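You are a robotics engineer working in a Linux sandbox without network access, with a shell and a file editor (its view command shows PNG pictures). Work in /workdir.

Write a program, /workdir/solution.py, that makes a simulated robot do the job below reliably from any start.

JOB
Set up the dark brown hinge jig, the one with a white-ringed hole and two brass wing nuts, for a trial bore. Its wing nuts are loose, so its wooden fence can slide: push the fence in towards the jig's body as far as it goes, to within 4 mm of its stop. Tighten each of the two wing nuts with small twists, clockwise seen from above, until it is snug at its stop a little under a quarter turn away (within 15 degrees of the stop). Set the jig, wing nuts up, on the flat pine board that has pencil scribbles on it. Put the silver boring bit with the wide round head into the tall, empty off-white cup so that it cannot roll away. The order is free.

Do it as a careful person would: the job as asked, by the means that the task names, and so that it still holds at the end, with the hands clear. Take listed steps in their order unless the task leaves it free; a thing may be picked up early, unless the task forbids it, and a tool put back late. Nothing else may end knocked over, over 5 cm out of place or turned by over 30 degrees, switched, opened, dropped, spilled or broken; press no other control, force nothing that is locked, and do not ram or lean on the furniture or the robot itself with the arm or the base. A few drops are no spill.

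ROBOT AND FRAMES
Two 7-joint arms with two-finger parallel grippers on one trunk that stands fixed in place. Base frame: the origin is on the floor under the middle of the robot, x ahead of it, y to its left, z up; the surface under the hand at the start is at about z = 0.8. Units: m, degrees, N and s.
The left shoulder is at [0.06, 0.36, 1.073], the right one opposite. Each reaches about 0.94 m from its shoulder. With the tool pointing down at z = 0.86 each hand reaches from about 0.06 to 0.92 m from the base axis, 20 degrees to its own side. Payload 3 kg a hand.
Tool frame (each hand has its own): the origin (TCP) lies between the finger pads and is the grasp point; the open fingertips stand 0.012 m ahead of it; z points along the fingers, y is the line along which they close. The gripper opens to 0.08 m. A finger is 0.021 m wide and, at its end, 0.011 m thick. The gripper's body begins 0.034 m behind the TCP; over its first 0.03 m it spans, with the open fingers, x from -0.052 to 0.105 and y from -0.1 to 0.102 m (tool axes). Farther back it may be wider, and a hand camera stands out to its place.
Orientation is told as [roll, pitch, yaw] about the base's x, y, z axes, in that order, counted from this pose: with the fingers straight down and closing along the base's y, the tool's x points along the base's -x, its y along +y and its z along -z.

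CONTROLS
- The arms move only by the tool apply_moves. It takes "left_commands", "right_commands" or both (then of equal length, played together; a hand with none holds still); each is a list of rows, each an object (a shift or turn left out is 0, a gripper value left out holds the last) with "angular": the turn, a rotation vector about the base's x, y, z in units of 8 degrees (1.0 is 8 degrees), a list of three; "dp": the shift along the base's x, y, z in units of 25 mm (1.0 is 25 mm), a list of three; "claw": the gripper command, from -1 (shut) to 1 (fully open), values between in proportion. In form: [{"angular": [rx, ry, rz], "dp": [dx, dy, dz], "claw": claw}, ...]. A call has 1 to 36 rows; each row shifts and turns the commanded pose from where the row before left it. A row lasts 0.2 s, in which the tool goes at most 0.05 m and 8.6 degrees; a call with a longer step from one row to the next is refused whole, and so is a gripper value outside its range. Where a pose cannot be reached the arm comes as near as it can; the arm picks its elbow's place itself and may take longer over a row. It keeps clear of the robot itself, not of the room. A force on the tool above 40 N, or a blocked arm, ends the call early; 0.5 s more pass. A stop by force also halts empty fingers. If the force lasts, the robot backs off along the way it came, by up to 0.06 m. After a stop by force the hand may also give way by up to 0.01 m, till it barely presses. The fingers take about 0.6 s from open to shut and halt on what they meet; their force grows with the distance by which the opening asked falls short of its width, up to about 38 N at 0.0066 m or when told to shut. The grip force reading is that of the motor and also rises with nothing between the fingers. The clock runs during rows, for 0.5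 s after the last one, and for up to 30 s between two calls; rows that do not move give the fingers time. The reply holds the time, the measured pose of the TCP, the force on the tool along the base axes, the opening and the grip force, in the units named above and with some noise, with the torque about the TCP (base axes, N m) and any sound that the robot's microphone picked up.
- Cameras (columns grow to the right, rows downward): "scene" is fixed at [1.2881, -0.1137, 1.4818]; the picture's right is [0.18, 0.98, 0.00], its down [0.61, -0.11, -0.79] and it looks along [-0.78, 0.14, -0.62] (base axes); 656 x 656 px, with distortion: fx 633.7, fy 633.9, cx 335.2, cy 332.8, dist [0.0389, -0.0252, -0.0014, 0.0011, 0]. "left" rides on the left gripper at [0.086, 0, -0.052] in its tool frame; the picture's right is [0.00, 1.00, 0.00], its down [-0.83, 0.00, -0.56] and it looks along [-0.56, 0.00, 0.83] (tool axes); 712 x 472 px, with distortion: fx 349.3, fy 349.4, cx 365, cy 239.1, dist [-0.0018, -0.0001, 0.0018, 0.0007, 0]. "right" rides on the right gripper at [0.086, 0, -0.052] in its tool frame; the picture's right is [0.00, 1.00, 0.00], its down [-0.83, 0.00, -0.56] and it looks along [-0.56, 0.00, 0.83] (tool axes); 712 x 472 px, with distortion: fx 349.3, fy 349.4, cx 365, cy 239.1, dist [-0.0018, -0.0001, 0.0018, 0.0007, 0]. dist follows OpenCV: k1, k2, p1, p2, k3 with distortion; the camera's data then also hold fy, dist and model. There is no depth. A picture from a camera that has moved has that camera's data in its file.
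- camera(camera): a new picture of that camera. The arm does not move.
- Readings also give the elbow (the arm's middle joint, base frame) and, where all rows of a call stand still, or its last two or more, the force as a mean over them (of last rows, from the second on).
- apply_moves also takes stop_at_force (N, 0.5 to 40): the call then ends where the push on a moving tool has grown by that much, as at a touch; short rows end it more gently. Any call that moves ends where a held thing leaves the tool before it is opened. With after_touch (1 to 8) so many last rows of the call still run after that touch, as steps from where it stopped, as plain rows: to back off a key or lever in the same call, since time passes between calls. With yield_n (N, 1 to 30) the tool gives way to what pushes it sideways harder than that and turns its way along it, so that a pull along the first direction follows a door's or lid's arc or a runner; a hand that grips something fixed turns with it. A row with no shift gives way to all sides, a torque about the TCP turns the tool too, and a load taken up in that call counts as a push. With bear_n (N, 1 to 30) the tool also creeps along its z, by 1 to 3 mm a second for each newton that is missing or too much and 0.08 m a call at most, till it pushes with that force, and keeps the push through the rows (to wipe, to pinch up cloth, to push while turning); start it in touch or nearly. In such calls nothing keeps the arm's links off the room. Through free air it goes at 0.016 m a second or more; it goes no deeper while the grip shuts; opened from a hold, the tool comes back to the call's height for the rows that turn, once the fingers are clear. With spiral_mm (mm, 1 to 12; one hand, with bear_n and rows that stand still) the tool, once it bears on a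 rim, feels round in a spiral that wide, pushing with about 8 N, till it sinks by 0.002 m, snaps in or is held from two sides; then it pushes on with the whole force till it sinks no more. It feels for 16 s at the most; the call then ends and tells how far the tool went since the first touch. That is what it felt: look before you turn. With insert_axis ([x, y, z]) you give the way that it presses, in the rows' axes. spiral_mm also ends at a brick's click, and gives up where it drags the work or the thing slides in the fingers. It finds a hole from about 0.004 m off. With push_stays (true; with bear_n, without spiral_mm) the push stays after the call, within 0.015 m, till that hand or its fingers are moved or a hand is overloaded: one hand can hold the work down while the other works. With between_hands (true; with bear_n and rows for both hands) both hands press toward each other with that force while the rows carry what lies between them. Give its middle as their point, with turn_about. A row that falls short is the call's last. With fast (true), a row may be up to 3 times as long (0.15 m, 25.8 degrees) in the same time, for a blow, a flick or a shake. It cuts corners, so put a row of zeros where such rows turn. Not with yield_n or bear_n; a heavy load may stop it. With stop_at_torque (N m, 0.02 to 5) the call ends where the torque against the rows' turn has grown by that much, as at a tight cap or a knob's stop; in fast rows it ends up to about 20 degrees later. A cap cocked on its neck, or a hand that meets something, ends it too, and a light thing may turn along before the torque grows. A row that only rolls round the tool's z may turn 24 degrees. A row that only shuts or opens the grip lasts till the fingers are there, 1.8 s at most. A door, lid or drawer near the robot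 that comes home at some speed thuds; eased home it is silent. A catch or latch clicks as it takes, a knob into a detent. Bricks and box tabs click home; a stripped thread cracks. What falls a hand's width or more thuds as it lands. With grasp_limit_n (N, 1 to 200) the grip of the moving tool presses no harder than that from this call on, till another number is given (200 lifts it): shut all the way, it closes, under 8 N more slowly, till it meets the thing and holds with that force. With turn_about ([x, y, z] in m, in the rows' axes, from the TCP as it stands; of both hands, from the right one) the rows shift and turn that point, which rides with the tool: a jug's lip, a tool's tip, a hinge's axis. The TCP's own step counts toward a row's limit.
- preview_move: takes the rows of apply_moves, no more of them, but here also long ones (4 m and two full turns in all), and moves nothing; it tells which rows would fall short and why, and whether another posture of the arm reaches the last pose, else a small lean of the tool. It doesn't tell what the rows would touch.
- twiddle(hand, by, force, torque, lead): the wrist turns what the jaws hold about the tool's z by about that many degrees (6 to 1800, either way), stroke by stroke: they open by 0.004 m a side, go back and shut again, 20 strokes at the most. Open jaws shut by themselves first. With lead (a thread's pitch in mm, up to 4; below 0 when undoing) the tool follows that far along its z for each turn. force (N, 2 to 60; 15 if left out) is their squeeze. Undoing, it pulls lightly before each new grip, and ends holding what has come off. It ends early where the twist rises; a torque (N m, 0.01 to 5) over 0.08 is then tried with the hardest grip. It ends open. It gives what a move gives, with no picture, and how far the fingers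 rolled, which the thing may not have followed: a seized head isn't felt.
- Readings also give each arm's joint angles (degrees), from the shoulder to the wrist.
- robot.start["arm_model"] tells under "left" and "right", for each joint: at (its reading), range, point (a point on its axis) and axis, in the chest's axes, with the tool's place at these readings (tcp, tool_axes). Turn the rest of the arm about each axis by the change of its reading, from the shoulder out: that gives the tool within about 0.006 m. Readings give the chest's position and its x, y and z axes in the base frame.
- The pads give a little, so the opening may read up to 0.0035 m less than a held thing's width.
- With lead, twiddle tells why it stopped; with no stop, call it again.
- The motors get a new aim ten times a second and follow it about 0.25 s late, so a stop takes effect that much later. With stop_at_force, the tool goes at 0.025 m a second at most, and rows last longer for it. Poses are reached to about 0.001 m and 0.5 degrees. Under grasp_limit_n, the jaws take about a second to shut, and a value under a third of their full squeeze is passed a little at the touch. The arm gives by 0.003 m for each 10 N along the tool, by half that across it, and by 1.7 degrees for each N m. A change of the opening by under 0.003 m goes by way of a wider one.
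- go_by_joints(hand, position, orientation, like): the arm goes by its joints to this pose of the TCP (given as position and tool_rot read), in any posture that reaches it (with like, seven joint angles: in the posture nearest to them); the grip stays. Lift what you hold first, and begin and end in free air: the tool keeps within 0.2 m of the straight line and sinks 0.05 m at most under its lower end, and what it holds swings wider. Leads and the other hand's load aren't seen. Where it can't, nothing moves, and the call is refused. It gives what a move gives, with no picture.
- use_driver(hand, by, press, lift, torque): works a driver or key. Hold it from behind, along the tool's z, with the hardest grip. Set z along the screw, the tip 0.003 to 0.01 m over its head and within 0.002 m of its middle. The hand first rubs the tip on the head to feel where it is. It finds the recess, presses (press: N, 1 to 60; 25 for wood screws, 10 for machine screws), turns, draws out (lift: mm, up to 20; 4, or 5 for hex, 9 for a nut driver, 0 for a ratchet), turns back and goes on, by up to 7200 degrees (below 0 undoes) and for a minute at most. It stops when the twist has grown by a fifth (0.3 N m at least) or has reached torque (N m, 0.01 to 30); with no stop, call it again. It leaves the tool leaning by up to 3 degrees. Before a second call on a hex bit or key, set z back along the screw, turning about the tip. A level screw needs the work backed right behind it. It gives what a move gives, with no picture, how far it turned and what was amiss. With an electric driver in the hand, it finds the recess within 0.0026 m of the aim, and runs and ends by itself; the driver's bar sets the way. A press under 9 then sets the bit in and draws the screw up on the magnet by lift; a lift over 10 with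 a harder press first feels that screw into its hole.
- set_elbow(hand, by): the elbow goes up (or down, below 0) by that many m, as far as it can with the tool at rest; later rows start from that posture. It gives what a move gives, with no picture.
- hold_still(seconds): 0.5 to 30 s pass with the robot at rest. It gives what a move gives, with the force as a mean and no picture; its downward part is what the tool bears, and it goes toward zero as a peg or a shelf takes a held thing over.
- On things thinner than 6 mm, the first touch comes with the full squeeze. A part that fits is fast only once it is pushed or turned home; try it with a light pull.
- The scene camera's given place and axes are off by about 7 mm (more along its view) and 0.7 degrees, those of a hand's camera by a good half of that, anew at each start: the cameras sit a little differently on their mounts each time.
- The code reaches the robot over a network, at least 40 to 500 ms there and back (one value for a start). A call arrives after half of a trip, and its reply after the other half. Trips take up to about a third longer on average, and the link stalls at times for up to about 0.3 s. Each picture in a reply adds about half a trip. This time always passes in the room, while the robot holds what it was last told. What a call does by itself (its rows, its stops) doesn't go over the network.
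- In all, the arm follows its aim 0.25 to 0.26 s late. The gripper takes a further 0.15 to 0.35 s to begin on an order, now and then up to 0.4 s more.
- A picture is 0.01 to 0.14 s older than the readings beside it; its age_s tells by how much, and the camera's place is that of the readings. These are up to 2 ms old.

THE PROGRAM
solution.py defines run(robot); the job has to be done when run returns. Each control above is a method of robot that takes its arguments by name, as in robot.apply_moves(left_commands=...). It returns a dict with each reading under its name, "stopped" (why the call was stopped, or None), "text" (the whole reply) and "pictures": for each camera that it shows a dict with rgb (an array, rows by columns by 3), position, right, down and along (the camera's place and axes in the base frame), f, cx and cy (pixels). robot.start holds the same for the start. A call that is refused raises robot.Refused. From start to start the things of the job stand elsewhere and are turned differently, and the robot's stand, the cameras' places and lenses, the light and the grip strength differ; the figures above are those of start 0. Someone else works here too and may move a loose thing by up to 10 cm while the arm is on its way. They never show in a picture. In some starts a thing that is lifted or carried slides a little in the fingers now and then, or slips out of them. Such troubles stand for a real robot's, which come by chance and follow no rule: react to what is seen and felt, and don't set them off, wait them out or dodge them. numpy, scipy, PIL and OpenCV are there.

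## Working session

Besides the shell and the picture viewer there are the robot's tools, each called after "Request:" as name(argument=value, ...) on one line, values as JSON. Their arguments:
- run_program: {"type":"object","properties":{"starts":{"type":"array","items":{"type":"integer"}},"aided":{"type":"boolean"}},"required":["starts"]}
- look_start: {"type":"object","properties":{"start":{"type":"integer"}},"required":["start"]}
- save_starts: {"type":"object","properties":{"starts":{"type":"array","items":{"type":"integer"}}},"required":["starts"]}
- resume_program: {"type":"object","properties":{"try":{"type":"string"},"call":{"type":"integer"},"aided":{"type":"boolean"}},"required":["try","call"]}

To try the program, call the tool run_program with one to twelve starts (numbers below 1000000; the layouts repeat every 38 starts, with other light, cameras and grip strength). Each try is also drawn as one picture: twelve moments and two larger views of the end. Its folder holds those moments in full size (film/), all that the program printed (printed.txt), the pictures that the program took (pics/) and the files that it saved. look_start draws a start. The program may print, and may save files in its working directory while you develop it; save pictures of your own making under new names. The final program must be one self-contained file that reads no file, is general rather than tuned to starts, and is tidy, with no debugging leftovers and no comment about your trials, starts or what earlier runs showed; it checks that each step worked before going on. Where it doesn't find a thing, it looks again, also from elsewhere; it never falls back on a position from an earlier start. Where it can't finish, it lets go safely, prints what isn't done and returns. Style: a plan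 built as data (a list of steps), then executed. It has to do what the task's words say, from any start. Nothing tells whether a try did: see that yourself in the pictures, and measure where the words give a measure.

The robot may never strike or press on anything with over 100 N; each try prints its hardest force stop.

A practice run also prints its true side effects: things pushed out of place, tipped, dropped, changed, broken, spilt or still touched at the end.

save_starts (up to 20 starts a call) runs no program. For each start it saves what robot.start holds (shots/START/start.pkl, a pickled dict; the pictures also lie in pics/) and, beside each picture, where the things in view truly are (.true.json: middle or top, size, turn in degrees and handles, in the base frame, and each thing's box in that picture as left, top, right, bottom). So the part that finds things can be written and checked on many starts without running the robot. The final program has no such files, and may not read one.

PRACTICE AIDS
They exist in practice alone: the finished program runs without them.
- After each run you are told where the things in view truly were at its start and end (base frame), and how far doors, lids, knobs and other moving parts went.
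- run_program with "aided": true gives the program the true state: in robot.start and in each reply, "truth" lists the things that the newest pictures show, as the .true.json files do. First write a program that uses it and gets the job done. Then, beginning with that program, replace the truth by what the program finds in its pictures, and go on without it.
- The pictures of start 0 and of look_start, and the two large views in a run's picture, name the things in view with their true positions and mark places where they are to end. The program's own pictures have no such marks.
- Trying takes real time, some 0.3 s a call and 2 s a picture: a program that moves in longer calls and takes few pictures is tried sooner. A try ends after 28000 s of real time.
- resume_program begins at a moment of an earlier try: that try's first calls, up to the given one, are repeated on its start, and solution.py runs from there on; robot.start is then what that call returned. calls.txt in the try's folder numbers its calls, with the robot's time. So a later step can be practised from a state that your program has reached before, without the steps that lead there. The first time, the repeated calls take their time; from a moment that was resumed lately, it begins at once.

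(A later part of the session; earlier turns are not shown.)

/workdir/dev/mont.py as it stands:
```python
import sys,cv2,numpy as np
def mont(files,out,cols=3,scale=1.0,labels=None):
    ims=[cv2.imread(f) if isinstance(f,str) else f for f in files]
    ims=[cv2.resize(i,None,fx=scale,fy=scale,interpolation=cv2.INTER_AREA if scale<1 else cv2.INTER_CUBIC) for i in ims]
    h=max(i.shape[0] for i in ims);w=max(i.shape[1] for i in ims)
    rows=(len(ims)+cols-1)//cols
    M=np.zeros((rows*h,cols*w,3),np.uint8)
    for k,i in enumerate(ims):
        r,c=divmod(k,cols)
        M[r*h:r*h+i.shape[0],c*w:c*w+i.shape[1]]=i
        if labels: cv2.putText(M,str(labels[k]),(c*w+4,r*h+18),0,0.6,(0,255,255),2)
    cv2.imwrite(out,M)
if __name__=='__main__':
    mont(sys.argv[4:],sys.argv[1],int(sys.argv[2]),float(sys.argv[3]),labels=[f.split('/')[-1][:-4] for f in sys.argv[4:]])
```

```bash
cd /workdir && cat src/e_relief.py src/f_bench.py
```

```text
# ------------------------------------------------------------------------------------------------------ relief

def smoothed(costs, jump, step):
    """Sums the costs of each level along rows and columns, with a price on each change of level."""
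    total = np.zeros_like(costs)
    for lines, out in ((costs, total), (costs.swapaxes(0, 1), total.swapaxes(0, 1))):
        for order in (range(len(lines)), reversed(range(len(lines)))):
            run = np.zeros_like(lines[0])
            for i in order:
                best = np.minimum(run, jump)
                best[:, 1:] = np.minimum(best[:, 1:], run[:, :-1] + step)
                best[:, :-1] = np.minimum(best[:, :-1], run[:, 1:] + step)
                run = lines[i] + best
                run -= run.min(1, keepdims=True)
                out[i] += run
    return total


def measure_heights(pictures):
    """For each cell of the workspace, the level at which the pictures' grain and tones agree best."""
    levels, costs = np.float32(TABLE + np.arange(0, 0.108, 0.004)), []
    views = [picture.softened(WORKSPACE) for picture in pictures]
    for z in levels:
        sums = np.zeros((5,) + WORKSPACE.shape, np.float32)
        for picture, layers in zip(pictures, views):
            light, red, yellow, clear = cv2.split(picture.flat(layers, WORKSPACE, z))
            clear, detail = np.float32(clear > 0.99), light - box(light, 5)
            grain, tone = clear * detail / np.sqrt(box(detail * detail, 5) + 1e-4), clear * (light + 2 * (red + yellow))
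            for total, part in zip(sums, (clear, grain, grain * grain, tone, tone * tone)):
                total += part
        count, grains, grain_squares, tones, tone_squares = sums
        agree = box(grains * grains - grain_squares, 5) / (box(count * (count - 1), 5) + 2)
        differ = np.sqrt(np.maximum(tone_squares - tones * tones / np.maximum(count, 1), 0) / np.maximum(count - 1, 1))
        costs.append(np.where(count > 1, 0.7 * np.minimum(box(differ, 3), 0.6) - agree, 0.14))
    costs[0] -= 0.05
    return levels[smoothed(np.dstack(costs), 1.2, 0.2).argmin(2)]


def stamped(points, reach):
    """A map of the highest of the points within so many cells."""
    tops = np.zeros(WORKSPACE.shape, np.float32)
    np.maximum.at(tops, WORKSPACE.index(points), points[:, 2])
    return cv2.dilate(tops, disc(reach))


class Relief:
    """The obstacles on the bench: the measured heights, less the thing at these points that is being worked on.

    wide adds a margin all round, and on top of whatever is tall enough to carry parts too thin to be measured.
    """

    def __init__(self, heights, own):
        self.tight = np.where(heights <= stamped(own, 5) + 0.012, np.float32(TABLE), heights)
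        self.tight = cv2.medianBlur(self.tight, 3)
        raised = np.where(self.tight > TABLE + 0.03, np.maximum(self.tight + 0.008, TABLE + 0.068), self.tight)
        self.wide = cv2.dilate(raised, disc(6))

    def hits(self, points):
        """How many points of each set run into something."""
        return (self.tight[WORKSPACE.index(points)] > points[..., 2]).sum(-1)

    def clash(self, points):
        """Like hits, and near misses count a little."""
        return self.hits(points) + 0.1 * (self.wide[WORKSPACE.index(points)] > points[..., 2]).sum(-1)

    def needs(self, points):
        """By how much each set of points has to be raised to clear everything."""
        return (self.wide[WORKSPACE.index(points)] - points[..., 2]).max(-1)


# ------------------------------------------------------------------------------------------------------- bench

# A thing's pose and the close pictures that it was measured in.
Sight = namedtuple("Sight", "pose pictures")


class Bench:
    """The two arms, and what their cameras have seen."""

    # The left camera's x and y, and its hand's yaw and pitch; the right hand mirrors them.
    SURVEYS = ([(0.34, 0.08, 0, 26), (0.56, 0.1, -25, 8), (0.58, 0.38, 0, 5),
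                (0.36, 0.36, -20, 32), (0.46, 0.62, 15, 25), (0.32, 0.62, 0, 30)],
               [(0.56, 0.02, -10, 8), (0.42, 0.16, -20, 36), (0.58, 0.26, 10, 5),
                (0.54, 0.54, 0, 15), (0.32, 0.48, -30, 30), (0.38, 0.7, 20, 32)])

    def __init__(self, robot):
        self.arms = [Arm(robot, "left"), Arm(robot, "right")]
        self.surveys = itertools.cycle(self.SURVEYS)
        self.pictures, self.heights = [], None
        self.sights = {}  # the things that are undisturbed since they were seen
        self.hunches = {}  # where the others should be
        self.dice, self.setbacks = np.random.default_rng(0), 0

    def other(self, arm):
        return self.arms[arm is self.arms[0]]

    def holder(self):
        return next(arm for arm in self.arms if arm.load)

    def cheapest(self, costs, what):
        """The index of the best option. After setbacks near-best ones get a turn, so a failure is not just repeated."""
        costs = np.asarray(costs) + 0.4 * max(self.setbacks - 1, 0) * self.dice.random(np.shape(costs))
        if not np.isfinite(costs.min()):
            raise Trouble(f"no hand reaches {what}")
        return np.unravel_index(costs.argmin(), costs.shape)

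    def relief(self, own=np.zeros((0, 3))):
        if self.heights is None:
            self.heights = measure_heights(self.pictures)
        if CUP.name not in self.sights:
            return Relief(self.heights, own)
        return Relief(np.maximum(self.heights, stamped(placed(outline(CUP), self.sights[CUP.name].pose), 2)), own)

    def survey(self):
        """Pictures of the whole bench, in place of all earlier ones; they also tell how each camera sits."""
        views, self.pictures, self.heights = next(self.surveys), [], None
        for arm in self.arms:
            if self.other(arm).load:
                continue
            self.other(arm).park()
            rots = [tool(arm.side * yaw, pitch) for _, _, yaw, pitch in views]
            places = [(x, arm.side * y, 1.2) - rot @ CAMERA_AT for (x, y, _, _), rot in zip(views, rots)]
            pictures = []
            for place, rot in zip(places, rots):
                arm.jump(place, rot)
                pictures.append(arm.picture())
            arm.mount[:] = fit_mount(pictures, arm.mount.copy())
            self.pictures += pictures

    def look_at(self, target):
        """Three close pictures of a place, from different sides."""
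        arm = min(self.arms, key=lambda one: apart(one.chain.shoulder, target) - bool(one.load))
        self.other(arm).park()
        rots = tool(*mesh(range(0, 360, 30), (-5, 10, 26, 42, 56), (-18, 0, 18)).T)
        rays = rots @ SIGHT
        places = target - 0.28 * rays - rots @ CAMERA_AT
        joints, costs = arm.effort((places, rots))
        costs += np.where(places[:, 2] > TRAVEL + (0.06 if arm.load else 0), 6 * (1 + rays[:, 2]), np.inf)
        pictures = []
        for _ in range(3):
            k = self.cheapest(costs + 0.15 * np.abs(joints - arm.joints).sum(1), "a view of it")
            arm.jump(places[k], rots[k], joints[k])
            pictures.append(arm.picture())
            costs += 10 * np.maximum(0.42 - np.linalg.norm(rays - rays[k], axis=1), 0)
        return pictures

    def guesses(self, thing):
        """Poses worth a close look: where the thing should be, then whatever is like it, in new surveys if need be."""
        if thing.name in self.hunches:
            yield self.hunches[thing.name]
        for attempt in range(3):
            if attempt or thing.name in self.hunches or not self.pictures:
                self.survey()
            found = []
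            for pose, score in candidates(thing, self.pictures, WORKSPACE):
                if score > 0.7 * thing.least and len(found) < 3 and all(apart(pose, one) > 0.12 for one in found):
                    found.append(pose)
            yield from found

    def find(self, thing):
        """The sight of a thing; it is looked for unless it is undisturbed since it was last seen."""
        if thing.name in self.sights:
            return self.sights[thing.name]
        for guess in self.guesses(thing):
            for _ in range(2):
                pictures = self.look_at(placed(outline(thing), guess).mean(0))
                pose = recognise(thing, pictures, guess)
                if pose is None:
                    break
                if apart(pose, guess) > 0.015:
                    self.forget(thing, guess, pose)
                if apart(pose, guess) < 0.06:
                    self.pictures, self.heights = self.pictures[:12] + (self.pictures[12:] + pictures)[-18:], None
                    self.sights[thing.name] = Sight(pose, pictures)
                    return self.sights[thing.name]
                guess = pose
        raise Trouble(f"{thing.name} is nowhere to be seen")

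    def forget(self, thing, *poses):
        """Blanks the thing out of the pictures so far, at each of these poses."""
        points = 1.1 * (jig_bulk(0.02) if thing is JIG else outline(thing))
        for picture, pose in itertools.product(self.pictures, poses):
            places = placed(points, pose)
            places = np.vstack([places, at_height(places, TABLE)])
            if picture.shows(places).any():
                picture.hide(picture.project(places))

    def disturb(self, thing, place=None, yaw=None):
        """Notes that a thing may have moved, and to about where."""
        hunch = self.hunches.get(thing.name)
        if thing.name in self.sights:
            hunch = self.sights.pop(thing.name).pose
        if place is not None:
            moved = np.r_[place, hunch[3] if yaw is None else yaw, hunch[4:]]
            self.forget(thing, hunch, moved)
            hunch = moved
        self.hunches[thing.name] = hunch

    def glance(self, arm, thing):
        """The thing's pose in one more picture from where the hand is, or None if it is not where it was seen."""
        known = self.sights[thing.name].pose
        pose, score = refine(thing, known, [arm.picture()])
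        if score > 0.7 * thing.least and apart(pose, known) < 0.008:
            return pose
        self.disturb(thing)
        return None

    def confirm(self, arm, thing):
        """Like glance, for an action that has to start anew if the thing has moved."""
        pose = self.glance(arm, thing)
        if pose is None:
            raise Trouble(f"{thing.name} is no longer where it was seen")
        return pose

    def board_moved(self, holder):
        """Has the free hand look at the board from the side, past the one that holds the jig above it."""
        arm, known = self.other(holder), self.sights[BOARD.name].pose
        away = (arm.home - known[:3]) * LEVEL / apart(arm.home, known)
        rot = tool(np.degrees(np.arctan2(-away[1], -away[0])), -22)
        arm.jump(known[:3] - 0.58 * rot @ SIGHT - rot @ CAMERA_AT, rot)
        picture = arm.picture()
        hand = np.vstack([gripper_shape(holder.opening)[16:], gripper_shape(holder.opening)[16:] - 0.12 * UP])
        for points in (holder.load.points, hand):
            picture.hide(picture.project(carried(points, holder.place, holder.rot)))
        here, score = refine(BOARD, known, [picture])
        pose = here if score > BOARD.least else recognise(BOARD, [picture], known)
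        if pose is None or apart(pose, known) < 0.012 and abs(wrap(pose[3] - known[3], 180)) < 6:
            return False
        self.forget(BOARD, known, pose)
        self.sights[BOARD.name] = Sight(pose, [picture])
        return True
```

```bash
cd /workdir && cat src/g_actions.py src/h_plan.py
```

```text
# ---------------------------------------------------------------------------------------------------- carrying

def carry(bench, arm, relief, place, rot, floor):
    """Lifts what the hand holds and takes it to above a pose, by the way that lets it stay lowest over the floor given."""
    start, change = angles_of(arm.rot), wrap(angles_of(rot) - angles_of(arm.rot))
    detours, long_way = mesh(np.linspace(-0.2, 0.2, 9), (0, 1)).T
    changes = change - np.outer(long_way, (360 * np.sign(change[0]), 0, 0))
    across = np.cross(UP, place - arm.place) / (apart(place, arm.place) + 0.02)
    shape = np.vstack([arm.load.points, gripper_shape(arm.opening)])
    path = [(at_height(arm.place + share * (place - arm.place) + np.outer(detours, across) * np.sin(np.pi * share), 0.0),
             tool(*(start + share * changes).T)) for share in np.linspace(0, 1, 25)]
    levels = np.max([relief.needs(carried(shape, *pose)) for pose in path], 0) + 0.015
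    levels = np.maximum(levels, max(floor, arm.place[2]))
    path = [(at_height(places, levels), rots) for places, rots in path[::4]]
    costs = arm.effort(*path, from_here=True)[1] + 15 * levels + 2 * np.abs(detours) + 0.002 * np.abs(changes[:, 0])
    k = bench.cheapest(costs, "the place to carry it to")
    arm.creep(path[0][0][k], arm.rot, 14)
    arm.move(*[(places[k], rots[k]) for places, rots in path[1:]])


def set_aside(bench, arm, next_arm=None):
    """Sets what the hand holds down on bare table; a bit so that the next arm can take it well."""
    load, relief = arm.load, bench.relief()
    x, y, yaw = mesh(np.arange(0.36, 0.7, 0.04), np.arange(-0.56, 0.57, 0.04), range(0, 360, 60)).T
    upright = load.axes[2, 0] < -0.8 or load.thing is JIG
    rots = tool(yaw, 0 if upright else np.degrees(np.arcsin(load.axes[2, 0] * np.sign(load.axes[0, 0]))) - 9 * np.sign(load.axes[0, 0]))
    places = np.c_[x, y, TABLE - (load.points @ rots[0].T)[:, 2].min() + 0 * x]
    costs = relief.clash(at_height(places, 0.0)[:, None] + sheet(-0.09, 0.09, -0.09, 0.09, TABLE + 0.006, 0.02))
    costs += relief.clash(carried(gripper_shape(0.04), places, rots)) + 5 * apart(places, arm.place)
    best = np.argsort(costs)[:300]
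    places, rots, costs = places[best], rots[best], costs[best]
    joints, effort = arm.effort((places, rots))
    costs += effort + 0.1 * np.abs(joints[:, 6] - arm.joints[6])
    if next_arm:
        shanks = rots @ load.axes[:, 0]
        costs += 2 * next_arm.effort((places, tool(np.degrees(np.arctan2(shanks[:, 1], shanks[:, 0])))))[1]
    k = bench.cheapest(costs, "a bare spot")
    carry(bench, arm, relief, places[k], rots[k], places[k][2] + 0.02)
    put_down(bench, arm)


def put_down(bench, arm):
    """Lowers what the hand holds until it touches, and lets go."""
    load = arm.load
    arm.feel(at_height(arm.place, TABLE + 0.008), arm.rot, 4)
    bench.disturb(load.thing, arm.place + arm.rot @ load.offset)
    arm.let_go()


def free_hands(bench):
    """After a setback: leaves both hands empty and clear of the bench."""
    for arm in sorted(bench.arms, key=Arm.holds):
        if arm.holds() and not bench.other(arm).holds():
            try:
                set_aside(bench, arm)
            except Trouble:
                if arm.holds():
                    put_down(bench, arm)
        if arm.load:
            bench.disturb(arm.load.thing, at_height(arm.place, bench.hunches[arm.load.thing.name][2]))
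        if arm.load or arm.place[2] < TRAVEL + 0.05:
            arm.let_go()


# ----------------------------------------------------------------------------------------------------- the bit

SHANK_NECK, SHANK_END = 0.0155, 0.0615  # where the giving and the taking hand hold the bit
SHANK_WIDTH = (0.006, 0.0115)


def bit_grips(pose):
    """Ways to take the bit: the hand's places and angles."""
    if pose[4] < -45:
        angles = mesh(range(0, 360, 30), [0], [0])
        return np.tile(placed((SHANK_END, 0, 0), pose), (len(angles), 1)), angles
    angles = mesh((pose[3], pose[3] + 180), (0, -15, 8, 25), (0, -12, 12))
    neck, rots = placed((SHANK_NECK, 0, 0), pose), tool(*angles.T)
    lowest = carried(gripper_shape(0.032)[:16], neck, rots)[..., 2].min(1)
    return neck - rots[:, :, 2] * np.maximum(neck[2] - 0.0112 - lowest, 0)[:, None], angles


def pick_up_bit(bench):
    """Takes a lying bit by the neck, with the shank's end free for the other hand, or a standing one by that end.

    Where no such grip can be had, the bit is first laid down elsewhere.
    """
    for _ in range(3):
        pose, cup = bench.find(BIT).pose, bench.find(CUP).pose
        standing, relief = pose[4] < -45, bench.relief(placed(outline(BIT), pose))
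        taker = bench.arms[int(cup[1] + np.clip(cup[1] - pose[1], -0.2, 0.2) < 0)]
        first = taker if standing else bench.other(taker)
        places, angles = bit_grips(pose)
        rots = tool(*angles.T)
        handy = standing | (angles[:, 0] == pose[3]) & (angles[:, 1] < 10)
        costs = relief.clash(carried(gripper_shape(0.032), places, rots)) + 0.04 * np.abs(angles[:, 1:]).sum(1)
        efforts = [arm.effort((at_height(places, places[:, 2] + 0.14), rots), (places, rots)) for arm in bench.arms]
        a, k = bench.cheapest([costs + effort + 3 * ~(handy & (arm is first))
                               for arm, (_, effort) in zip(bench.arms, efforts)], BIT.name)
        arm = bench.arms[a]
        bench.other(arm).park()
        arm.open(0.032)
        arm.jump(places[k] + 0.14 * UP, rots[k], efforts[a][0][k])
        arm.move((places[k] + 0.09 * UP, rots[k]))
        pose = bench.confirm(arm, BIT)
        places, angles = bit_grips(pose)
        bench.disturb(BIT)
        arm.creep(places[k] + 0.035 * UP, tool(*angles[k]))
        arm.creep(places[k], tool(*angles[k]))
        arm.shut(*SHANK_WIDTH, "the bit's shank")
        arm.take(BIT, pose[:3], frame(pose), outline(BIT))
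        bench.disturb(BIT, pose[:3])
        if arm is first and handy[k]:
            return
        set_aside(bench, arm, first)
    raise Trouble("the bit does not come to lie where it can be taken well")


def hand_over_bit(bench):
    """Holds the shank up at a slant for the other hand to take along its length, so that the bit hangs head down."""
    giver = bench.holder()
    taker, load = bench.other(giver), giver.load
    if load.axes[2, 0] < -0.8:
        return
    slant, relief = 48, bench.relief(carried(load.points, giver.place, giver.rot))
    giving = tool(90 * taker.side, 2 - slant - np.degrees(np.arcsin(load.axes[2, 0])))
    taking = tool(0, 0, taker.side * (slant - 90))
    shank = -taking[:, 2]
    spots = mesh(np.arange(0.36, 0.57, 0.04), np.arange(-0.24, 0.25, 0.04), [0.94])
    costs = giver.effort((spots, giving))[1] + taker.effort((spots + 0.17 * shank, taking), (spots + 0.05 * shank, taking))[1]
    costs += 0.02 * relief.hits(at_height(spots, TABLE + 0.006)[:, None] + sheet(-0.06, 0.06, -0.06, 0.06, 0.0))
    costs += 20 * np.maximum(relief.needs(carried(gripper_shape(0.01), spots, giving)), 0) + apart(spots, giver.place)
    spot = spots[bench.cheapest(costs, "a place to hand the bit over")]
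    taker.open(0.034)
    carry(bench, giver, relief, spot, giving, spot[2])
    neck = giver.place + giver.rot @ (load.offset + SHANK_NECK * load.axes[:, 0])
    end = neck + (SHANK_END - SHANK_NECK) * shank
    taker.jump(end + 0.12 * shank, taking)
    taker.move((end + 0.035 * shank, taking))
    giver.call(giver.robot.hold_still, seconds=0.5)
    taker.creep(end, taking, 4)
    taker.shut(*SHANK_WIDTH, "the bit's shank")
    taker.take(BIT, taker.place - SHANK_END * shank, taker.rot @ turn(0, 90), outline(BIT))
    giver.open(0.045)
    giver.move((giver.place - 0.08 * giver.rot[:, 2], giver.rot))
    taker.move((taker.place + 0.07 * shank, taking))
    giver.park()


def lower_bit_into_cup(bench):
    arm, rots = bench.holder(), tool(np.arange(0, 360, 30))
    for _ in range(3):
        cup = bench.find(CUP).pose
        joints, costs = arm.effort((at_height(cup, 1.03), rots), (at_height(cup, 0.87), rots))
        k = bench.cheapest(costs, CUP.name)
        arm.jump(at_height(cup, 1.03), rots[k], joints[k])
        cup = bench.glance(arm, CUP)
        if cup is not None:
            break
    else:
        raise Trouble("the cup is not where it was seen")
    arm.move((at_height(cup, CUP_RIM + 0.105), rots[k]))
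    arm.feel(at_height(cup, 0.863), rots[k], 3)
    if not arm.stopped or arm.place[2] > CUP_RIM + 0.025:
        bench.disturb(CUP)
        raise Trouble("the bit did not come down on the cup's bottom")
    bench.disturb(CUP)
    arm.let_go(0.016)


def bit_is_in_cup(bench):
    return clutter_in_cup(*bench.find(CUP)) > 0.2


# ----------------------------------------------------------------------------------------------------- the jig

PINCH = np.array([0.0, -0.042, 0.019])  # the hand's place in the jig's frame while it holds the fence in
PINCH_WIDTH = (0.05, 0.057)


def pinch_opening(gap):
    return min(0.08, 0.0625 + gap)


def pinch_path(pose, gap, flip):
    """The hand's poses while one finger rolls into the hole and the other comes down outside the fence."""
    path = []
    for lean, y, z in ((-8, -0.004, 0.034), (-8, -0.004, 0.016), (-8, -0.014, 0.016), (0, -0.014, 0.007)):
        axes = frame(pose) @ turn(0, 0, lean)
        path.append((placed((0, y, z), pose) - axes @ (0, pinch_opening(gap) / 2, -FINGERTIP), axes @ tool(flip)))
    return path


def seats(arm, relief, board, flip):
    """Ways to set the jig on the board with the hand turned by flip on it: the hand's places and rotations, and their costs."""
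    ways = mesh((0, 180), np.linspace(-0.06, 0.06, 9), (0.005, -0.007, 0.017))
    axes = turn(board[3] + ways[:, 0])
    origins = at_height(board, BOARD_TOP) + (axes @ np.c_[ways[:, 1:], np.zeros(len(ways))][..., None])[..., 0]
    places, rots = origins + axes @ PINCH, axes @ tool(flip)
    costs = relief.clash(carried(jig_footprint(0, 0.011), origins, axes))
    costs += relief.clash(carried(gripper_shape(0.064)[16:], places, rots))
    costs += 12 * np.abs(ways[:, 1]) + 50 * np.abs(ways[:, 2] - 0.005)
    joints, effort = arm.effort((places, rots))
    return places, rots, joints, costs + effort


def pinch_options(bench, relief, shifts):
    """For each arm, flip and shift of the jig: the joints above it, and the cost of taking it to the board from there."""
    sight, board = bench.find(JIG), bench.find(BOARD).pose
    gap, joints, costs = fence_gap(*sight), [], []
    overhang = relief.hits(placed(jig_footprint(gap, 0.012), sight.pose) + shifts[:, None])
    for arm, flip in itertools.product(bench.arms, (0, 180)):
        (above, leaning), _, _, (down, level) = pinch_path(sight.pose, gap, flip)
        first, effort = arm.effort((above + shifts + 0.13 * UP, leaning), (down + shifts, leaning), (down + shifts, level))
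        clash = relief.clash(carried(gripper_shape(pinch_opening(gap)), down + shifts, level))
        joints.append(first)
        costs.append(effort + clash + 0.5 * overhang + seats(arm, relief, board, flip)[3].min())
    return np.reshape(joints, (2, 2, -1, 7)), np.reshape(costs, (2, 2, -1))


def jig_relief(bench):
    bench.find(BOARD)
    sight = bench.find(JIG)
    return bench.relief(placed(jig_bulk(fence_gap(*sight)), sight.pose))


def slide_jig_clear(bench):
    """Slides the jig over the table until it can be pinched: within reach, and out from beside or under other things."""
    ways = mesh(range(0, 360, 15), (0.025, 0.05, 0.075, 0.1, 0.13, 0.16, 0.2))
    shifts = np.vstack([np.zeros(3), turn(ways[:, 0])[:, :, 0] * ways[:, 1:]])
    for _ in range(4):
        relief, sight = jig_relief(bench), bench.find(JIG)
        if sight.pose[2] > TABLE + 0.004:
            return
        footprint = placed(jig_footprint(fence_gap(*sight), 0.006), sight.pose)
        hits = np.array([relief.hits(footprint + share * shifts[:, None]) for share in np.linspace(0, 1, 13)])
        lengths = np.linalg.norm(shifts, axis=1)
        costs = np.maximum(np.diff(hits, axis=0), 0).sum(0) + np.where(lengths > 0, 0.8 + 4 * lengths, 0)
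        far = np.min([apart(sight.pose[:3] + shifts, arm.chain.shoulder) for arm in bench.arms], 0)
        costs += np.minimum(pinch_options(bench, relief, shifts)[1].min((0, 1)), 30 * far)
        shift = shifts[bench.cheapest(costs, JIG.name)]
        if not shift.any():
            return
        drag_jig(bench, relief, shift)


def drag_jig(bench, relief, shift):
    """Presses the shut fingers on the jig and draws it along."""
    pose, fence = bench.find(JIG).pose, -0.059 - fence_gap(*bench.find(JIG))
    spots = np.array([(0, -0.028, 0.024), (0, 0.031, 0.024), (-0.045, 0.022, 0.024), (0.045, 0.022, 0.024)]
                     + [(x, fence, 0.026) for x in (-0.055, 0, 0.055)])
    ways = mesh(range(len(spots)), range(0, 360, 20), (0, 15, 28, 40))
    spots, rots = spots[ways[:, 0].astype(int)], tool(ways[:, 1], ways[:, 2])
    tips = rots @ (0, 0, FINGERTIP) - rots[:, :, 0] * 0.0095 * (ways[:, 2:] > 0)
    places = placed(spots, pose) - tips
    costs = 0.015 * ways[:, 2] + 5 * apart(spots, np.array([0, -0.02]))
    for wing in WINGS:
        costs += 300 * np.maximum(0.038 - apart(places - 0.008 * rots[:, :, 2], placed(wing.pivot, pose)), 0)
    for share in np.linspace(0, 1, 5):
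        costs += 0.4 * relief.clash(carried(gripper_shape(0), places + share * shift, rots))
    efforts = [arm.effort((at_height(places, TRAVEL), rots), (places - 0.008 * UP, rots), (places + shift, rots))
               for arm in bench.arms]
    a, k = bench.cheapest([costs + effort for _, effort in efforts], JIG.name)
    arm, rot = bench.arms[a], rots[k]
    bench.other(arm).park()
    arm.open(0)
    arm.jump(at_height(places[k], TRAVEL), rot, efforts[a][0][k])
    place = placed(spots[k], bench.confirm(arm, JIG)) - tips[k]
    bench.disturb(JIG)
    arm.move((at_height(place, 0.92), rot))
    arm.feel(place - 0.008 * UP, rot, 4)
    if not arm.stopped or arm.place[2] > place[2] + 0.006:
        raise Trouble("the fingers did not come down on the jig")
    push = 12 * rot[:, 2] @ (0.45 * shift / np.linalg.norm(shift) - UP)
    arm.play([{}] * 4, bear_n=6)
    arm.glide((arm.place + shift, rot), pace=0.008, bear_n=float(push))
    bench.disturb(JIG, pose[:3] + (arm.place - place) * LEVEL)
    arm.rise()


def push_fence_in(bench):
    """Pinches the fence against the body, one finger in the hole; the same grip then carries the jig."""
    relief, sight = jig_relief(bench), bench.find(JIG)
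    gap = fence_gap(*sight)
    if gap > 0.004 and min(wing_slack(wing, *sight) for wing in WINGS) < 30:
        raise Trouble("a wing nut already locks the fence")
    joints, costs = pinch_options(bench, relief, np.zeros((1, 3)))
    a, f, _ = k = bench.cheapest(costs, JIG.name)
    arm, flip = bench.arms[a], 180 * f
    above, leaning = pinch_path(sight.pose, gap, flip)[0]
    bench.other(arm).park()
    arm.open(pinch_opening(gap))
    arm.jump(above + 0.13 * UP, leaning, joints[k])
    arm.move((above + 0.08 * UP, leaning))
    pose = bench.confirm(arm, JIG)
    above, inside, hooked, down = pinch_path(pose, gap, flip)
    bench.disturb(JIG)
    arm.creep(*above)
    arm.creep(*inside)
    arm.glide(hooked, pace=0.005)
    arm.creep(*down, 8)
    arm.shut(*PINCH_WIDTH, "the fence at its stop")
    axes = arm.rot @ tool(flip).T
    arm.take(JIG, arm.place - axes @ PINCH, axes, jig_bulk(0))


def set_jig_on_board(bench):
    arm = bench.holder()
    load = arm.load
    relief = bench.relief(placed(jig_bulk(0.02), bench.hunches[JIG.name]))
    for _ in range(3):
        places, rots, joints, costs = seats(arm, relief, bench.find(BOARD).pose, 180 * (load.axes[1, 1] < 0))
        k = bench.cheapest(costs + 0.1 * np.abs(joints[:, 6] - arm.joints[6]), BOARD.name)
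        carry(bench, arm, relief, places[k], rots[k], places[k][2] + 0.025)
        if not bench.board_moved(arm):
            break
    arm.feel(places[k] - 0.01 * UP, rots[k], 6)
    if not arm.stopped or arm.place[2] > places[k][2] + 0.016:
        bench.disturb(BOARD)
        raise Trouble("the jig did not come down on the board")
    axes = arm.rot @ load.axes
    bench.disturb(JIG, at_height(arm.place + arm.rot @ load.offset, BOARD_TOP), np.degrees(np.arctan2(axes[1, 0], axes[0, 0])))
    arm.let_go()


def fence_is_in(bench):
    return fence_gap(*bench.find(JIG)) <= 0.003


def jig_is_on_board(bench):
    pose, board = bench.find(JIG).pose, bench.find(BOARD).pose
    along, across, _ = np.abs((pose[:3] - board[:3]) @ frame(board))
    return abs(pose[2] - BOARD_TOP) < 0.004 and np.abs(pose[4:]).max() < 3 and along < 0.075 and across < 0.025


def tighten(wing, bench):
    """Small twists with a fresh grip for each; the last one presses down, so that the nut turns and not the jig."""
    if not fence_is_in(bench):
        raise Trouble("the fence has to be in before the wing nuts are tightened")
    relief, sight = jig_relief(bench), bench.find(JIG)
    slack, grip = wing_slack(wing, *sight), wing.pivot + 0.0465 * UP
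    place, blades = placed(grip, sight.pose), wing.stop + slack + np.array([0, 180])
    path = [(place, tool(sight.pose[3] + blades - twist)) for twist in np.linspace(0, slack + 8, 5)]
    costs = sum(relief.clash(carried(gripper_shape(0.02), *pose)) for pose in path)
    efforts = [arm.effort((place + 0.12 * UP, path[0][1]), *path) for arm in bench.arms]
    a, k = bench.cheapest([costs + effort for _, effort in efforts], "the wing nut")
    arm = bench.arms[a]
    bench.other(arm).park()
    arm.open(0.024)
    arm.jump(place + 0.12 * UP, path[0][1][k], efforts[a][0][k])
    pose = bench.confirm(arm, JIG)
    place, yaw = placed(grip, pose), pose[3] + blades[k]
    bench.disturb(JIG)
    arm.move((place + 0.05 * UP, tool(yaw)))
    arm.creep(place, tool(yaw))
    while slack > 36:
        twist = min(25, slack - 25)
        arm.shut(0.002, 0.007, "the wing nut's blade")
        slack, yaw = slack - twist, yaw - twist
        arm.glide((place, tool(yaw)), swing=5)
        arm.open(0.016)
    arm.shut(0.002, 0.007, "the wing nut's blade")
    arm.play([{}] * 3 + [{"angular": [0, 0, -(slack + 2) / 8 / 8]}] * 8, bear_n=20)
    arm.let_go(0.012)


def is_snug(wing, bench):
    return wing_slack(wing, *bench.find(JIG)) <= 8


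# -------------------------------------------------------------------------------------------------------- plan

Step = namedtuple("Step", "goal actions checks")

PLAN = [
    Step("the boring bit is in the cup", [pick_up_bit, hand_over_bit, lower_bit_into_cup], [bit_is_in_cup]),
    Step("the jig is on the board with its fence in", [slide_jig_clear, push_fence_in, set_jig_on_board],
         [fence_is_in, jig_is_on_board]),
    Step("the first wing nut is snug", [partial(tighten, WINGS[0])], [partial(is_snug, WINGS[0])]),
    Step("the second wing nut is snug", [partial(tighten, WINGS[1])], [partial(is_snug, WINGS[1])]),
]
ATTEMPTS = 5


def survived(action, bench):
    try:
        action(bench)
        return True
    except Trouble as trouble:
        print(f"Setback: {trouble}.")
        return False


def achieve(step, bench):
    """Does a step's actions, again if need be, until its checks hold. Returns whether they do."""
    for bench.setbacks in range(ATTEMPTS + 1):
        try:
            if all(check(bench) for check in step.checks):
                return True
            if bench.setbacks < ATTEMPTS:
                for action in step.actions:
                    action(bench)
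        except Trouble as trouble:
            print(f"Setback: {trouble}.")
            survived(free_hands, bench)
    return False


def run(robot):
    bench = Bench(robot)
    for step in PLAN:
        achieve(step, bench)
    bench.disturb(CUP)
    undone = [step.goal for step in PLAN if not achieve(step, bench)]
    for arm in bench.arms:
        survived(lambda _: arm.park(), bench)
    for goal in undone:
        print(f"Not done: {goal}.")
    if not undone:
        print("Done: " + "; ".join(step.goal for step in PLAN) + ".")
```

```bash
cd /workdir && cat dev/tail.py dev/lib.py dev/t8.py
```

```text
# ---- development tail: logging only
import pickle as _pickle, time as _time
_T={}; _LOG=[]; _N={JIG.name:'hinge boring jig',BOARD.name:'pencil-marked pine board',CUP.name:'mixing cup',BIT.name:'hinge cup bit'}
_now=[0.0]; _full=open('full.txt','w')
def _p(*a,loud=False):
    print('%.0f'%_now[0],*a,file=_full,flush=True)
    if loud: print('%.0f'%_now[0],*a)
class _Spy:
    def __init__(s,r): s.r=r; s.start=r.start; s.Refused=r.Refused; s.n=0; s.note(r.start)
    def note(s,rep):
        _now[0]=rep.get('time',_now[0])
        for t in rep.get('truth',None) or []:
            o=_T.get(t['name'])
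            if o and 'size' in t and np.linalg.norm(np.subtract(o['centre'],t['centre']))>.004: _p('  truth',t['name'],o['centre'],o.get('yaw'),'->',t['centre'],t.get('yaw'),t.get('tilt'))
            _T[t['name']]=t
    def __getattr__(s,name):
        def f(**k):
            s.n+=1; rep=getattr(s.r,name)(**k); s.note(rep)
            if name=='camera':
                d=dict(rep['pictures'][k['camera']]); del d['rgb']; _LOG.append(dict(hand=k['camera'],pic=d,truth=dict(_T),call=s.n,opening=s.last[k['camera']+'_opening']))
            else:
                s.last=rep; h=k.get('hand') or ('left' if 'left_commands' in k else 'right')
                if name!='hold_still': _p('   #%d'%s.n,name[:5],h[0],len(k.get(h+'_commands',[])),{a:b for a,b in k.items() if a in('stop_at_force','bear_n')} or '',rep[h+'_position'],rep[h+'_tool_rot'],'F',rep[h+'_ft_force'],'o',rep[h+'_opening'],(rep.get('stopped') or '')[:70])
            return rep
        return f
def _true(thing):
    t=_T.get(_N[thing.name])
    if not t: return None
    c=np.array(t['centre'])
    if thing is BIT: c=c+turn(t['yaw'])@[-.0275,0,0]
    return np.r_[c[:2],t['foot_top_z'][0]+(.016 if thing is BIT else 0),t['yaw'],0,0]
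def _err(thing,pose):
    t=_true(thing)
    return '' if t is None or pose is None else 'err %s %.1f'%(np.round((pose[:3]-t[:3])*1000,1),0 if thing is CUP else wrap(pose[3]-t[3],180 if thing is BOARD else 360))
_recognise=recognise
def recognise(thing,pictures,near):
    pose=_recognise(thing,pictures,near)
    for l in _LOG[-len(pictures):]: l['tag']=thing.name; l['pose']=pose
    x=''
    if pose is not None:
        x='%.2f %s'%(agreement(thing.edges,pose[None],pictures)[0],np.round(pose,3).tolist())
        if thing is JIG: x+=' gap %.4f wings %s'%(fence_gap(pose,pictures),[float(wing_slack(w,pose,pictures)) for w in WINGS])+' true %s'%[_T.get(n,{}).get('now') for n in('jig fence','jig left wing cam','jig right wing cam')]
        if thing is CUP: x+=' clutter %.3f'%clutter_in_cup(pose,pictures)
    _p(' see',thing.name,x,_err(thing,pose)); return pose
_refine=refine
def refine(thing,pose,pictures,rounds=14,tilt=(0,0,0)):
    out=_refine(thing,pose,pictures,rounds,tilt)
    if len(pictures)==1 and rounds==14: _p(' glance',thing.name,'%.2f moved %.1f'%(out[1],1000*apart(out[0],pose)),_err(thing,out[0])); _LOG[-1].update(tag='glance '+thing.name,pose=out[0])
    return out
_cheapest=Bench.cheapest
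def _ch(self,costs,what):
    k=_cheapest(self,costs,what)
    if what!='a view of it': _p(' choose',what,[int(i) for i in k],'of',np.shape(costs),'%.2f'%np.asarray(costs)[k],'first %.2f'%np.asarray(costs).flat[0])
    return k
Bench.cheapest=_ch
_Relief=Relief; _R=[0]
class Relief(_Relief):
    def __init__(s,h,own):
        super().__init__(h,own); _R[0]+=1
        cv2.imwrite('relief%d.png'%_R[0],np.hstack([cv2.applyColorMap(np.clip((m-.8)/.11*255,0,255).astype(np.uint8),cv2.COLORMAP_TURBO) for m in(h,s.tight)]))
def _named(f):
    def g(b):
        _p('ACTION',getattr(f,'__name__','tighten')); return f(b)
    return g
PLAN=[s._replace(actions=[_named(f) for f in s.actions]) for s in PLAN]
_init=Trouble.__init__
def _ti(self,m): _init(self,m); _p('TROUBLE',m)
Trouble.__init__=_ti
_run=run; _Bench=Bench; _B=[]
class Bench(_Bench):
    def __init__(s,r): super().__init__(r); _B.append(s)
def run(robot):
    t=_time.time()
    try: _run(_Spy(robot))
    finally:
        _pickle.dump(dict(log=_LOG,mounts={a.hand:a.mount for a in _B[0].arms}),open('log.pkl','wb')); _p('real %.0f cpu %.0f'%(_time.time()-t,_time.process_time()),loud=True)
_lb=PLAN[0].actions[2]
def _lb2(b): _lb(b); clutter_in_cup.v=1
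PLAN[0].actions[2]=_lb2
import sys,glob,pickle,os,time
sys.path.insert(0,'/workdir/dev')
exec(''.join(open(f).read() for f in sorted(glob.glob('/workdir/src/[a-h]_*.py'))))
from mont import mont
def load9(run):
    log=pickle.load(open(f'{run}/log.pkl','rb'))
    fs=sorted(f for f in glob.glob(f'{run}/pics/*.png') if '/000_' not in f)
    mounts={'left':np.zeros(6),'right':np.zeros(6)}; P=[]
    for f,l in zip(fs,log):
        d=dict(l['pic']); d['rgb']=cv2.imread(f)[:,:,::-1]
        p=Picture(d,mounts[l['hand']],.08); p.hand=l['hand']; p.tag=l['tag']; p.truth=l['truth']; p.rgb=d['rgb']; P.append(p)
    f=f'{run}/mounts2.pkl'
    if not os.path.exists(f):
        pickle.dump({h:fit_mount([p for p in P if p.hand==h and p.tag=='survey'],np.zeros(6)) for h in mounts},open(f,'wb'))
    for h,v in pickle.load(open(f,'rb')).items(): mounts[h][:]=v
    return P,mounts
NAMES={'hinge boring jig':JIG,'pencil-marked pine board':BOARD,'mixing cup':CUP,'hinge cup bit':BIT}
def true_pose(T,name):
    t=T[name]; c=np.array(t['centre'])
    if name=='hinge cup bit': return np.r_[(c+turn(t['yaw'])@[-.0275,0,0])[:2],.816,t['yaw'],9,0]
    return np.r_[c[:2],t['foot_top_z'][0],t['yaw'],0,0]
RUNS9=['runs/008_start6']+sorted(glob.glob('runs/009_*'))
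def col(h):
    return cv2.applyColorMap(np.clip(h/.12*255,0,255).astype(np.uint8),cv2.COLORMAP_TURBO)
def crop(p,pose,edges=None,half=.07,size=200):
    c=p.project(placed([[.028,0,0]],pose) if edges is BIT.edges else pose[None,:3])[0]; r=half*349/np.linalg.norm(p.place-pose[:3]); k=size/2/r
    M=np.array([[k,0,size/2-k*c[0]],[0,k,size/2-k*c[1]]]); im=cv2.warpAffine(np.ascontiguousarray(p.rgb),M,(size,size),flags=cv2.INTER_CUBIC)[:,:,::-1].copy()
    return im,M
def draw(p,edges,pose,half=.07,size=200,dots=True):
    im,M=crop(p,pose,edges,half,size)
    if dots:
        pts=placed(edges[:,:3],pose); vis=(((p.place-pts)*(edges[:,6:9]@frame(pose).T)).sum(1)>0)&(edges[:,9]>0)
        for q in p.project(pts[vis])*M[0,0]+M[:,2]:
            if 0<=q.min() and q.max()<size-1: im[int(round(q[1])),int(round(q[0]))]=(0,255,0)
    return im
def loadrun(run,sel=lambda l:True):
    L=pickle.load(open(f'{run}/log.pkl','rb')); fs=sorted((f for f in glob.glob(f'{run}/pics/*.png') if '/000_' not in f),key=lambda f:int(f.split('/')[-1].split('_')[0])); P=[]
    assert len(fs)==len(L['log']),(len(fs),len(L['log']))
    for i,(f,l) in enumerate(zip(fs,L['log'])):
        l['i']=i
        if not sel(l): continue
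        d=dict(l['pic']); d['rgb']=cv2.imread(f)[:,:,::-1]
        p=Picture(d,L['mounts'][l['hand']],l['opening']); p.hand=l['hand']; p.tag=l.get('tag','survey'); p.truth=l['truth']; p.rgb=d['rgb']; p.found=l.get('pose'); p.call=l['call']; p.i=i; P.append(p)
    return P
from lib import *
def model(end=3,calm=76,cw=-.7,ring=1.5):
    return np.array([piece for y in (-5, -2.5, 0, 2.5, 5) for piece in line((2, y, 0), (70, y, 0), max(abs(y) / 5, 0.5))]
             + [piece for x in (-14, 0) for a, b in sides(circle(17.5)) for piece in line((x, *a), (x, *b), ring, (1.25 * (x + 7), *a))]
             + line((72, -4, 0), (72, 4, 0), end)
             + [piece for y in (-5, 0, 5) for x in (-46, calm) for piece in line((x, y, 0), (x + 22, y, 0), cw)]
             + [piece for y in (-22, 22) for piece in line((15, y, 0), (80, y, 0), -0.5)])
sets=[]
P=loadrun('runs/016_start1',lambda l:'bit' in l.get('tag',''))
sets.append((P[:3],true_pose(P[0].truth,'hinge cup bit'))); sets.append((P[3:4],sets[0][1])); sets.append((P[4:7],P[4].found)); sets.append((P[10:11],P[4].found))
for run in RUNS9:
    P,m=load9(run); sets.append(([p for p in P if p.tag=='hinge cup bit'],true_pose(P[-1].truth,'hinge cup bit')))
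for kw in (dict(calm=82),dict(),dict(end=6,cw=-1.2),dict(end=6,cw=-1.2,ring=2.5)):
    B=BIT._replace(edges=model(**kw)); o=[]
    for ps,T in sets:
        R=[refine(B,np.r_[placed((d,0,0),T)[:2],T[2:]],ps) for d in(-.014,0,.014)]
        good=max([s for p,s in R if apart(p,T)<.005],default=0); bad=max([s for p,s in R if apart(p,T)>=.005],default=0)
        o.append('%.2f/%.2f'%(good,bad))
    print(kw,' '.join(o))
```

```bash
cd /workdir && ls runs runs/016_start1 runs/016_start1/pics | head -80 && cat dev/summ.py && python3 dev/summ.py | head -45
```

```text
runs:
003_start1
004_start1
005_start1
006_start1
007_start7
008_start6
009_start45
009_start47
009_start49
009_start51
009_start57
009_start58
009_start62
009_start66
009_start67
009_start68
009_start70
009_start74
010_start7
011_start7
012_start1
013_start1
014_start1
015_start1
016_start1

runs/016_start1:
calls.txt
film
film.png
full.txt
log.pkl
pics
printed.txt
relief1.png
relief10.png
relief11.png
relief12.png
relief2.png
relief3.png
relief4.png
relief5.png
relief6.png
relief7.png
relief8.png
relief9.png
solution.py

runs/016_start1/pics:
000_left.json
000_left.png
000_right.json
000_right.png
000_scene.json
000_scene.png
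005_left.json
005_left.png
008_left.json
008_left.png
012_left.json
012_left.png
015_left.json
015_left.png
019_left.json
019_left.png
022_left.json
022_left.png
026_right.json
026_right.png
030_right.json
030_right.png
033_right.json
033_right.png
037_right.json
037_right.png
040_right.json
040_right.png
044_right.json
044_right.png
import json,pickle,sys,os
for s in sorted(map(int,os.listdir('shots'))):
    T={}
    vis={}
    for c in ['scene','left','right']:
        for t in json.load(open(f'shots/{s}/pics/000_{c}.true.json'))['things']:
            T[t['name']]=t
            if 'box' in t: vis.setdefault(t['name'],[]).append(c[0])
    st=pickle.load(open(f'shots/{s}/start.pkl','rb'))
    o=f'{s:2d} '
    for n,a in [('hinge boring jig','jig'),('pencil-marked pine board','brd'),('hinge cup bit','bit'),('mixing cup','cup')]:
        t=T.get(n)
        o+=f"{a} {t['centre']} y{t['yaw']:.0f} {''.join(vis.get(n,[]))} | " if t else f'{a} ? | '
    o+=f"f{T.get('jig fence',{}).get('now')} {T.get('jig left wing cam',{}).get('now')} {T.get('jig right wing cam',{}).get('now')}"
    print(o)
 0 jig [0.855, 0.053, 0.812] y174 slr | brd [0.355, 0.015, 0.809] y121 sl | bit [0.528, -0.166, 0.818] y145 slr | cup [0.475, 0.229, 0.845] y-168 sl | f0.02 80.0 80.0
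 1 jig [0.725, 0.123, 0.812] y129 slr | brd [0.49, 0.054, 0.809] y112 slr | bit [0.258, -0.237, 0.818] y-9 s | cup [0.391, 0.337, 0.845] y44 s | f0.02 80.0 80.0
 2 jig [0.887, 0.1, 0.812] y-175 slr | brd [0.326, -0.066, 0.809] y-87 s | bit [0.402, -0.284, 0.818] y105 s | cup [0.427, 0.435, 0.845] y105 sl | f0.02 80.0 80.0
 3 jig [0.849, 0.044, 0.812] y112 slr | brd [0.408, -0.137, 0.809] y154 slr | bit [0.469, -0.291, 0.818] y37 s | cup [0.494, 0.518, 0.845] y48 sl | f0.02 80.0 80.0
 4 jig [0.642, 0.02, 0.812] y-136 slr | brd [0.398, -0.091, 0.809] y171 slr | bit [0.338, -0.398, 0.818] y-49 s | cup [0.503, 0.412, 0.845] y-155 sl | f0.02 80.0 80.0
 5 jig [0.712, 0.135, 0.812] y7 slr | brd [0.487, 0.004, 0.809] y-173 slr | bit [0.49, -0.362, 0.818] y32 sr | cup [0.288, 0.265, 0.845] y-124 s | f0.02 80.0 80.0
 6 jig [0.673, -0.254, 0.812] y-162 slr | brd [0.438, 0.047, 0.809] y-83 sr | bit [0.497, -0.361, 0.818] y-104 sr | cup [0.313, 0.205, 0.845] y169 s | f0.02 80.0 80.0
 7 jig [0.925, 0.05, 0.812] y-87 slr | brd [0.456, -0.122, 0.809] y20 slr | bit [0.331, -0.406, 0.818] y-117 s | cup [0.377, 0.265, 0.845] y37 s | f0.02 80.0 80.0
 8 jig [0.708, 0.147, 0.812] y73 slr | brd [0.358, 0.019, 0.809] y117 slr | bit [0.297, -0.343, 0.818] y-122 s | cup [0.506, 0.23, 0.845] y81 slr | f0.02 80.0 80.0
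 9 jig [0.837, -0.012, 0.812] y-10 slr | brd [0.352, 0.017, 0.809] y-22 slr | bit [0.438, -0.235, 0.818] y129 sr | cup [0.383, 0.375, 0.845] y75 sl | f0.02 80.0 80.0
10 jig [0.905, 0.257, 0.812] y16 slr | brd [0.394, 0.153, 0.809] y-158 slr | bit [0.389, -0.039, 0.818] y-177 sl | cup [0.444, 0.329, 0.845] y39 sl | f0.02 80.0 80.0
11 jig [0.701, -0.039, 0.812] y-88 slr | brd [0.412, -0.155, 0.809] y-14 slr | bit [0.364, -0.388, 0.818] y-11 s | cup [0.382, 0.356, 0.845] y12 s | f0.02 80.0 80.0
12 jig [0.817, 0.083, 0.812] y14 slr | brd [0.377, -0.197, 0.809] y85 sl | bit [0.347, -0.467, 0.818] y-13 s | cup [0.32, 0.441, 0.845] y-95 s | f0.02 80.0 80.0
13 jig [0.915, 0.25, 0.812] y-130 slr | brd [0.487, 0.012, 0.809] y-9 slr | bit [0.426, -0.357, 0.818] y89 sr | cup [0.414, 0.222, 0.845] y6 sr | f0.02 80.0 80.0
14 jig [0.855, 0.098, 0.812] y165 slr | brd [0.404, 0.03, 0.809] y-82 slr | bit [0.466, -0.373, 0.818] y139 sr | cup [0.321, 0.299, 0.845] y176 s | f0.02 80.0 80.0
15 jig [0.898, 0.131, 0.812] y-163 slr | brd [0.456, -0.005, 0.809] y-168 slr | bit [0.292, -0.161, 0.818] y74 s | cup [0.315, 0.399, 0.845] y-147 s | f0.02 80.0 80.0
16 jig [0.868, 0.048, 0.812] y-82 slr | brd [0.426, -0.049, 0.809] y-138 slr | bit [0.336, -0.241, 0.818] y-47 s | cup [0.298, 0.358, 0.845] y71 s | f0.02 80.0 80.0
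17 jig [0.927, 0.268, 0.812] y-153 slr | brd [0.462, 0.133, 0.809] y54 slr | bit [0.373, -0.226, 0.818] y-42 s | cup [0.411, 0.455, 0.845] y138 sl | f0.02 80.0 80.0
18 jig [0.733, -0.186, 0.812] y-127 slr | brd [0.379, -0.139, 0.809] y-76 slr | bit [0.521, -0.292, 0.818] y-175 slr | cup [0.392, 0.286, 0.845] y106 sl | f0.02 80.0 80.0
19 jig [0.769, 0.049, 0.812] y-144 slr | brd [0.437, -0.063, 0.809] y81 slr | bit [0.292, -0.475, 0.818] y-170 s | cup [0.435, 0.452, 0.845] y26 s | f0.02 80.0 80.0
20 jig [0.913, -0.23, 0.812] y2 slr | brd [0.355, -0.171, 0.809] y-180 slr | bit [0.351, -0.696, 0.818] y-117 sr | cup [0.401, 0.096, 0.845] y8 s | f0.02 80.0 80.0
21 jig [0.685, -0.041, 0.812] y-118 slr | brd [0.389, 0.131, 0.809] y-163 sl | bit [0.334, -0.486, 0.818] y-69 s | cup [0.398, 0.445, 0.845] y38 s | f0.02 80.0 80.0
22 jig [0.637, 0.054, 0.812] y-172 slr | brd [0.449, -0.155, 0.809] y-29 sr | bit [0.435, -0.403, 0.818] y-130 sr | cup [0.397, 0.189, 0.845] y-9 sr | f0.02 80.0 80.0
23 jig [0.779, 0.043, 0.812] y94 slr | brd [0.497, -0.059, 0.809] y-90 slr | bit [0.33, -0.107, 0.818] y-93 s | cup [0.354, 0.436, 0.845] y149 s | f0.02 80.0 80.0
24 jig [0.693, -0.163, 0.812] y-159 slr | brd [0.518, -0.156, 0.809] y-75 slr | bit [0.325, -0.206, 0.818] y11 sr | cup [0.497, 0.262, 0.845] y-115 sl | f0.02 80.0 80.0
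25 jig [0.724, 0.087, 0.812] y160 slr | brd [0.367, -0.077, 0.809] y52 sr | bit [0.367, -0.484, 0.818] y-89 s | cup [0.415, 0.483, 0.845] y-111 s | f0.02 80.0 80.0
26 jig [0.796, -0.032, 0.812] y88 slr | brd [0.356, -0.042, 0.809] y-114 sl | bit [0.327, -0.518, 0.818] y-167 s | cup [0.402, 0.323, 0.845] y-31 s | f0.02 80.0 80.0
27 jig [0.867, 0.299, 0.812] y172 slr | brd [0.425, -0.013, 0.809] y-97 s | bit [0.258, -0.173, 0.818] y-38 s | cup [0.367, 0.574, 0.845] y-65 sl | f0.02 80.0 80.0
28 jig [0.772, -0.103, 0.812] y139 slr | brd [0.459, -0.296, 0.809] y-6 sr | bit [0.256, -0.652, 0.818] y-128 s | cup [0.344, -0.127, 0.845] y105 sr | f0.02 80.0 80.0
29 jig [0.892, 0.047, 0.812] y-62 slr | brd [0.446, 0.088, 0.809] y-85 slr | bit [0.252, -0.234, 0.818] y63 s | cup [0.379, 0.4, 0.845] y-8 s | f0.02 80.0 80.0
30 jig [0.688, 0.072, 0.812] y-107 slr | brd [0.364, -0.105, 0.809] y108 s | bit [0.507, -0.072, 0.818] y118 slr | cup [0.317, 0.464, 0.845] y65 s | f0.02 80.0 80.0
31 jig [0.852, 0.079, 0.812] y-176 slr | brd [0.325, -0.013, 0.809] y26 sl | bit [0.388, -0.229, 0.818] y-73 s | cup [0.261, 0.232, 0.845] y69 s | f0.02 80.0 80.0
32 jig [0.76, -0.162, 0.812] y-132 slr | brd [0.566, 0.037, 0.809] y-82 slr | bit [0.609, -0.201, 0.818] y163 slr | cup [0.41, 0.197, 0.845] y-168 sl | f0.02 80.0 80.0
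33 jig [0.915, 0.233, 0.812] y175 slr | brd [0.388, -0.065, 0.809] y146 sr | bit [0.378, -0.364, 0.818] y35 sr | cup [0.388, 0.618, 0.845] y139 sl | f0.02 80.0 80.0
34 jig [0.715, -0.089, 0.812] y142 slr | brd [0.317, 0.073, 0.809] y-63 slr | bit [0.446, -0.351, 0.818] y147 sr | cup [0.304, 0.279, 0.845] y0 s | f0.02 80.0 80.0
35 jig [0.93, 0.323, 0.812] y0 slr | brd [0.464, 0.145, 0.809] y180 slr | bit [0.443, -0.149, 0.818] y130 s | cup [0.453, 0.484, 0.845] y-25 sl | f0.02 80.0 80.0
36 jig [0.808, 0.109, 0.812] y31 slr | brd [0.504, -0.105, 0.809] y110 slr | bit [0.366, -0.132, 0.818] y117 s | cup [0.375, 0.39, 0.845] y-150 s | f0.02 80.0 80.0
37 jig [0.844, 0.181, 0.812] y59 slr | brd [0.437, 0.177, 0.809] y-99 sl | bit [0.341, -0.27, 0.818] y-71 s | cup [0.289, 0.296, 0.845] y7 s | f0.02 80.0 80.0
38 jig [0.855, 0.053, 0.812] y174 slr | brd [0.355, 0.015, 0.809] y121 slr | bit [0.528, -0.166, 0.818] y145 slr | cup [0.475, 0.229, 0.845] y-168 slr | f0.02 80.0 80.0
39 jig [0.725, 0.123, 0.812] y129 slr | brd [0.49, 0.054, 0.809] y112 slr | bit [0.258, -0.237, 0.818] y-9 s | cup [0.391, 0.337, 0.845] y44 s | f0.02 80.0 80.0
```

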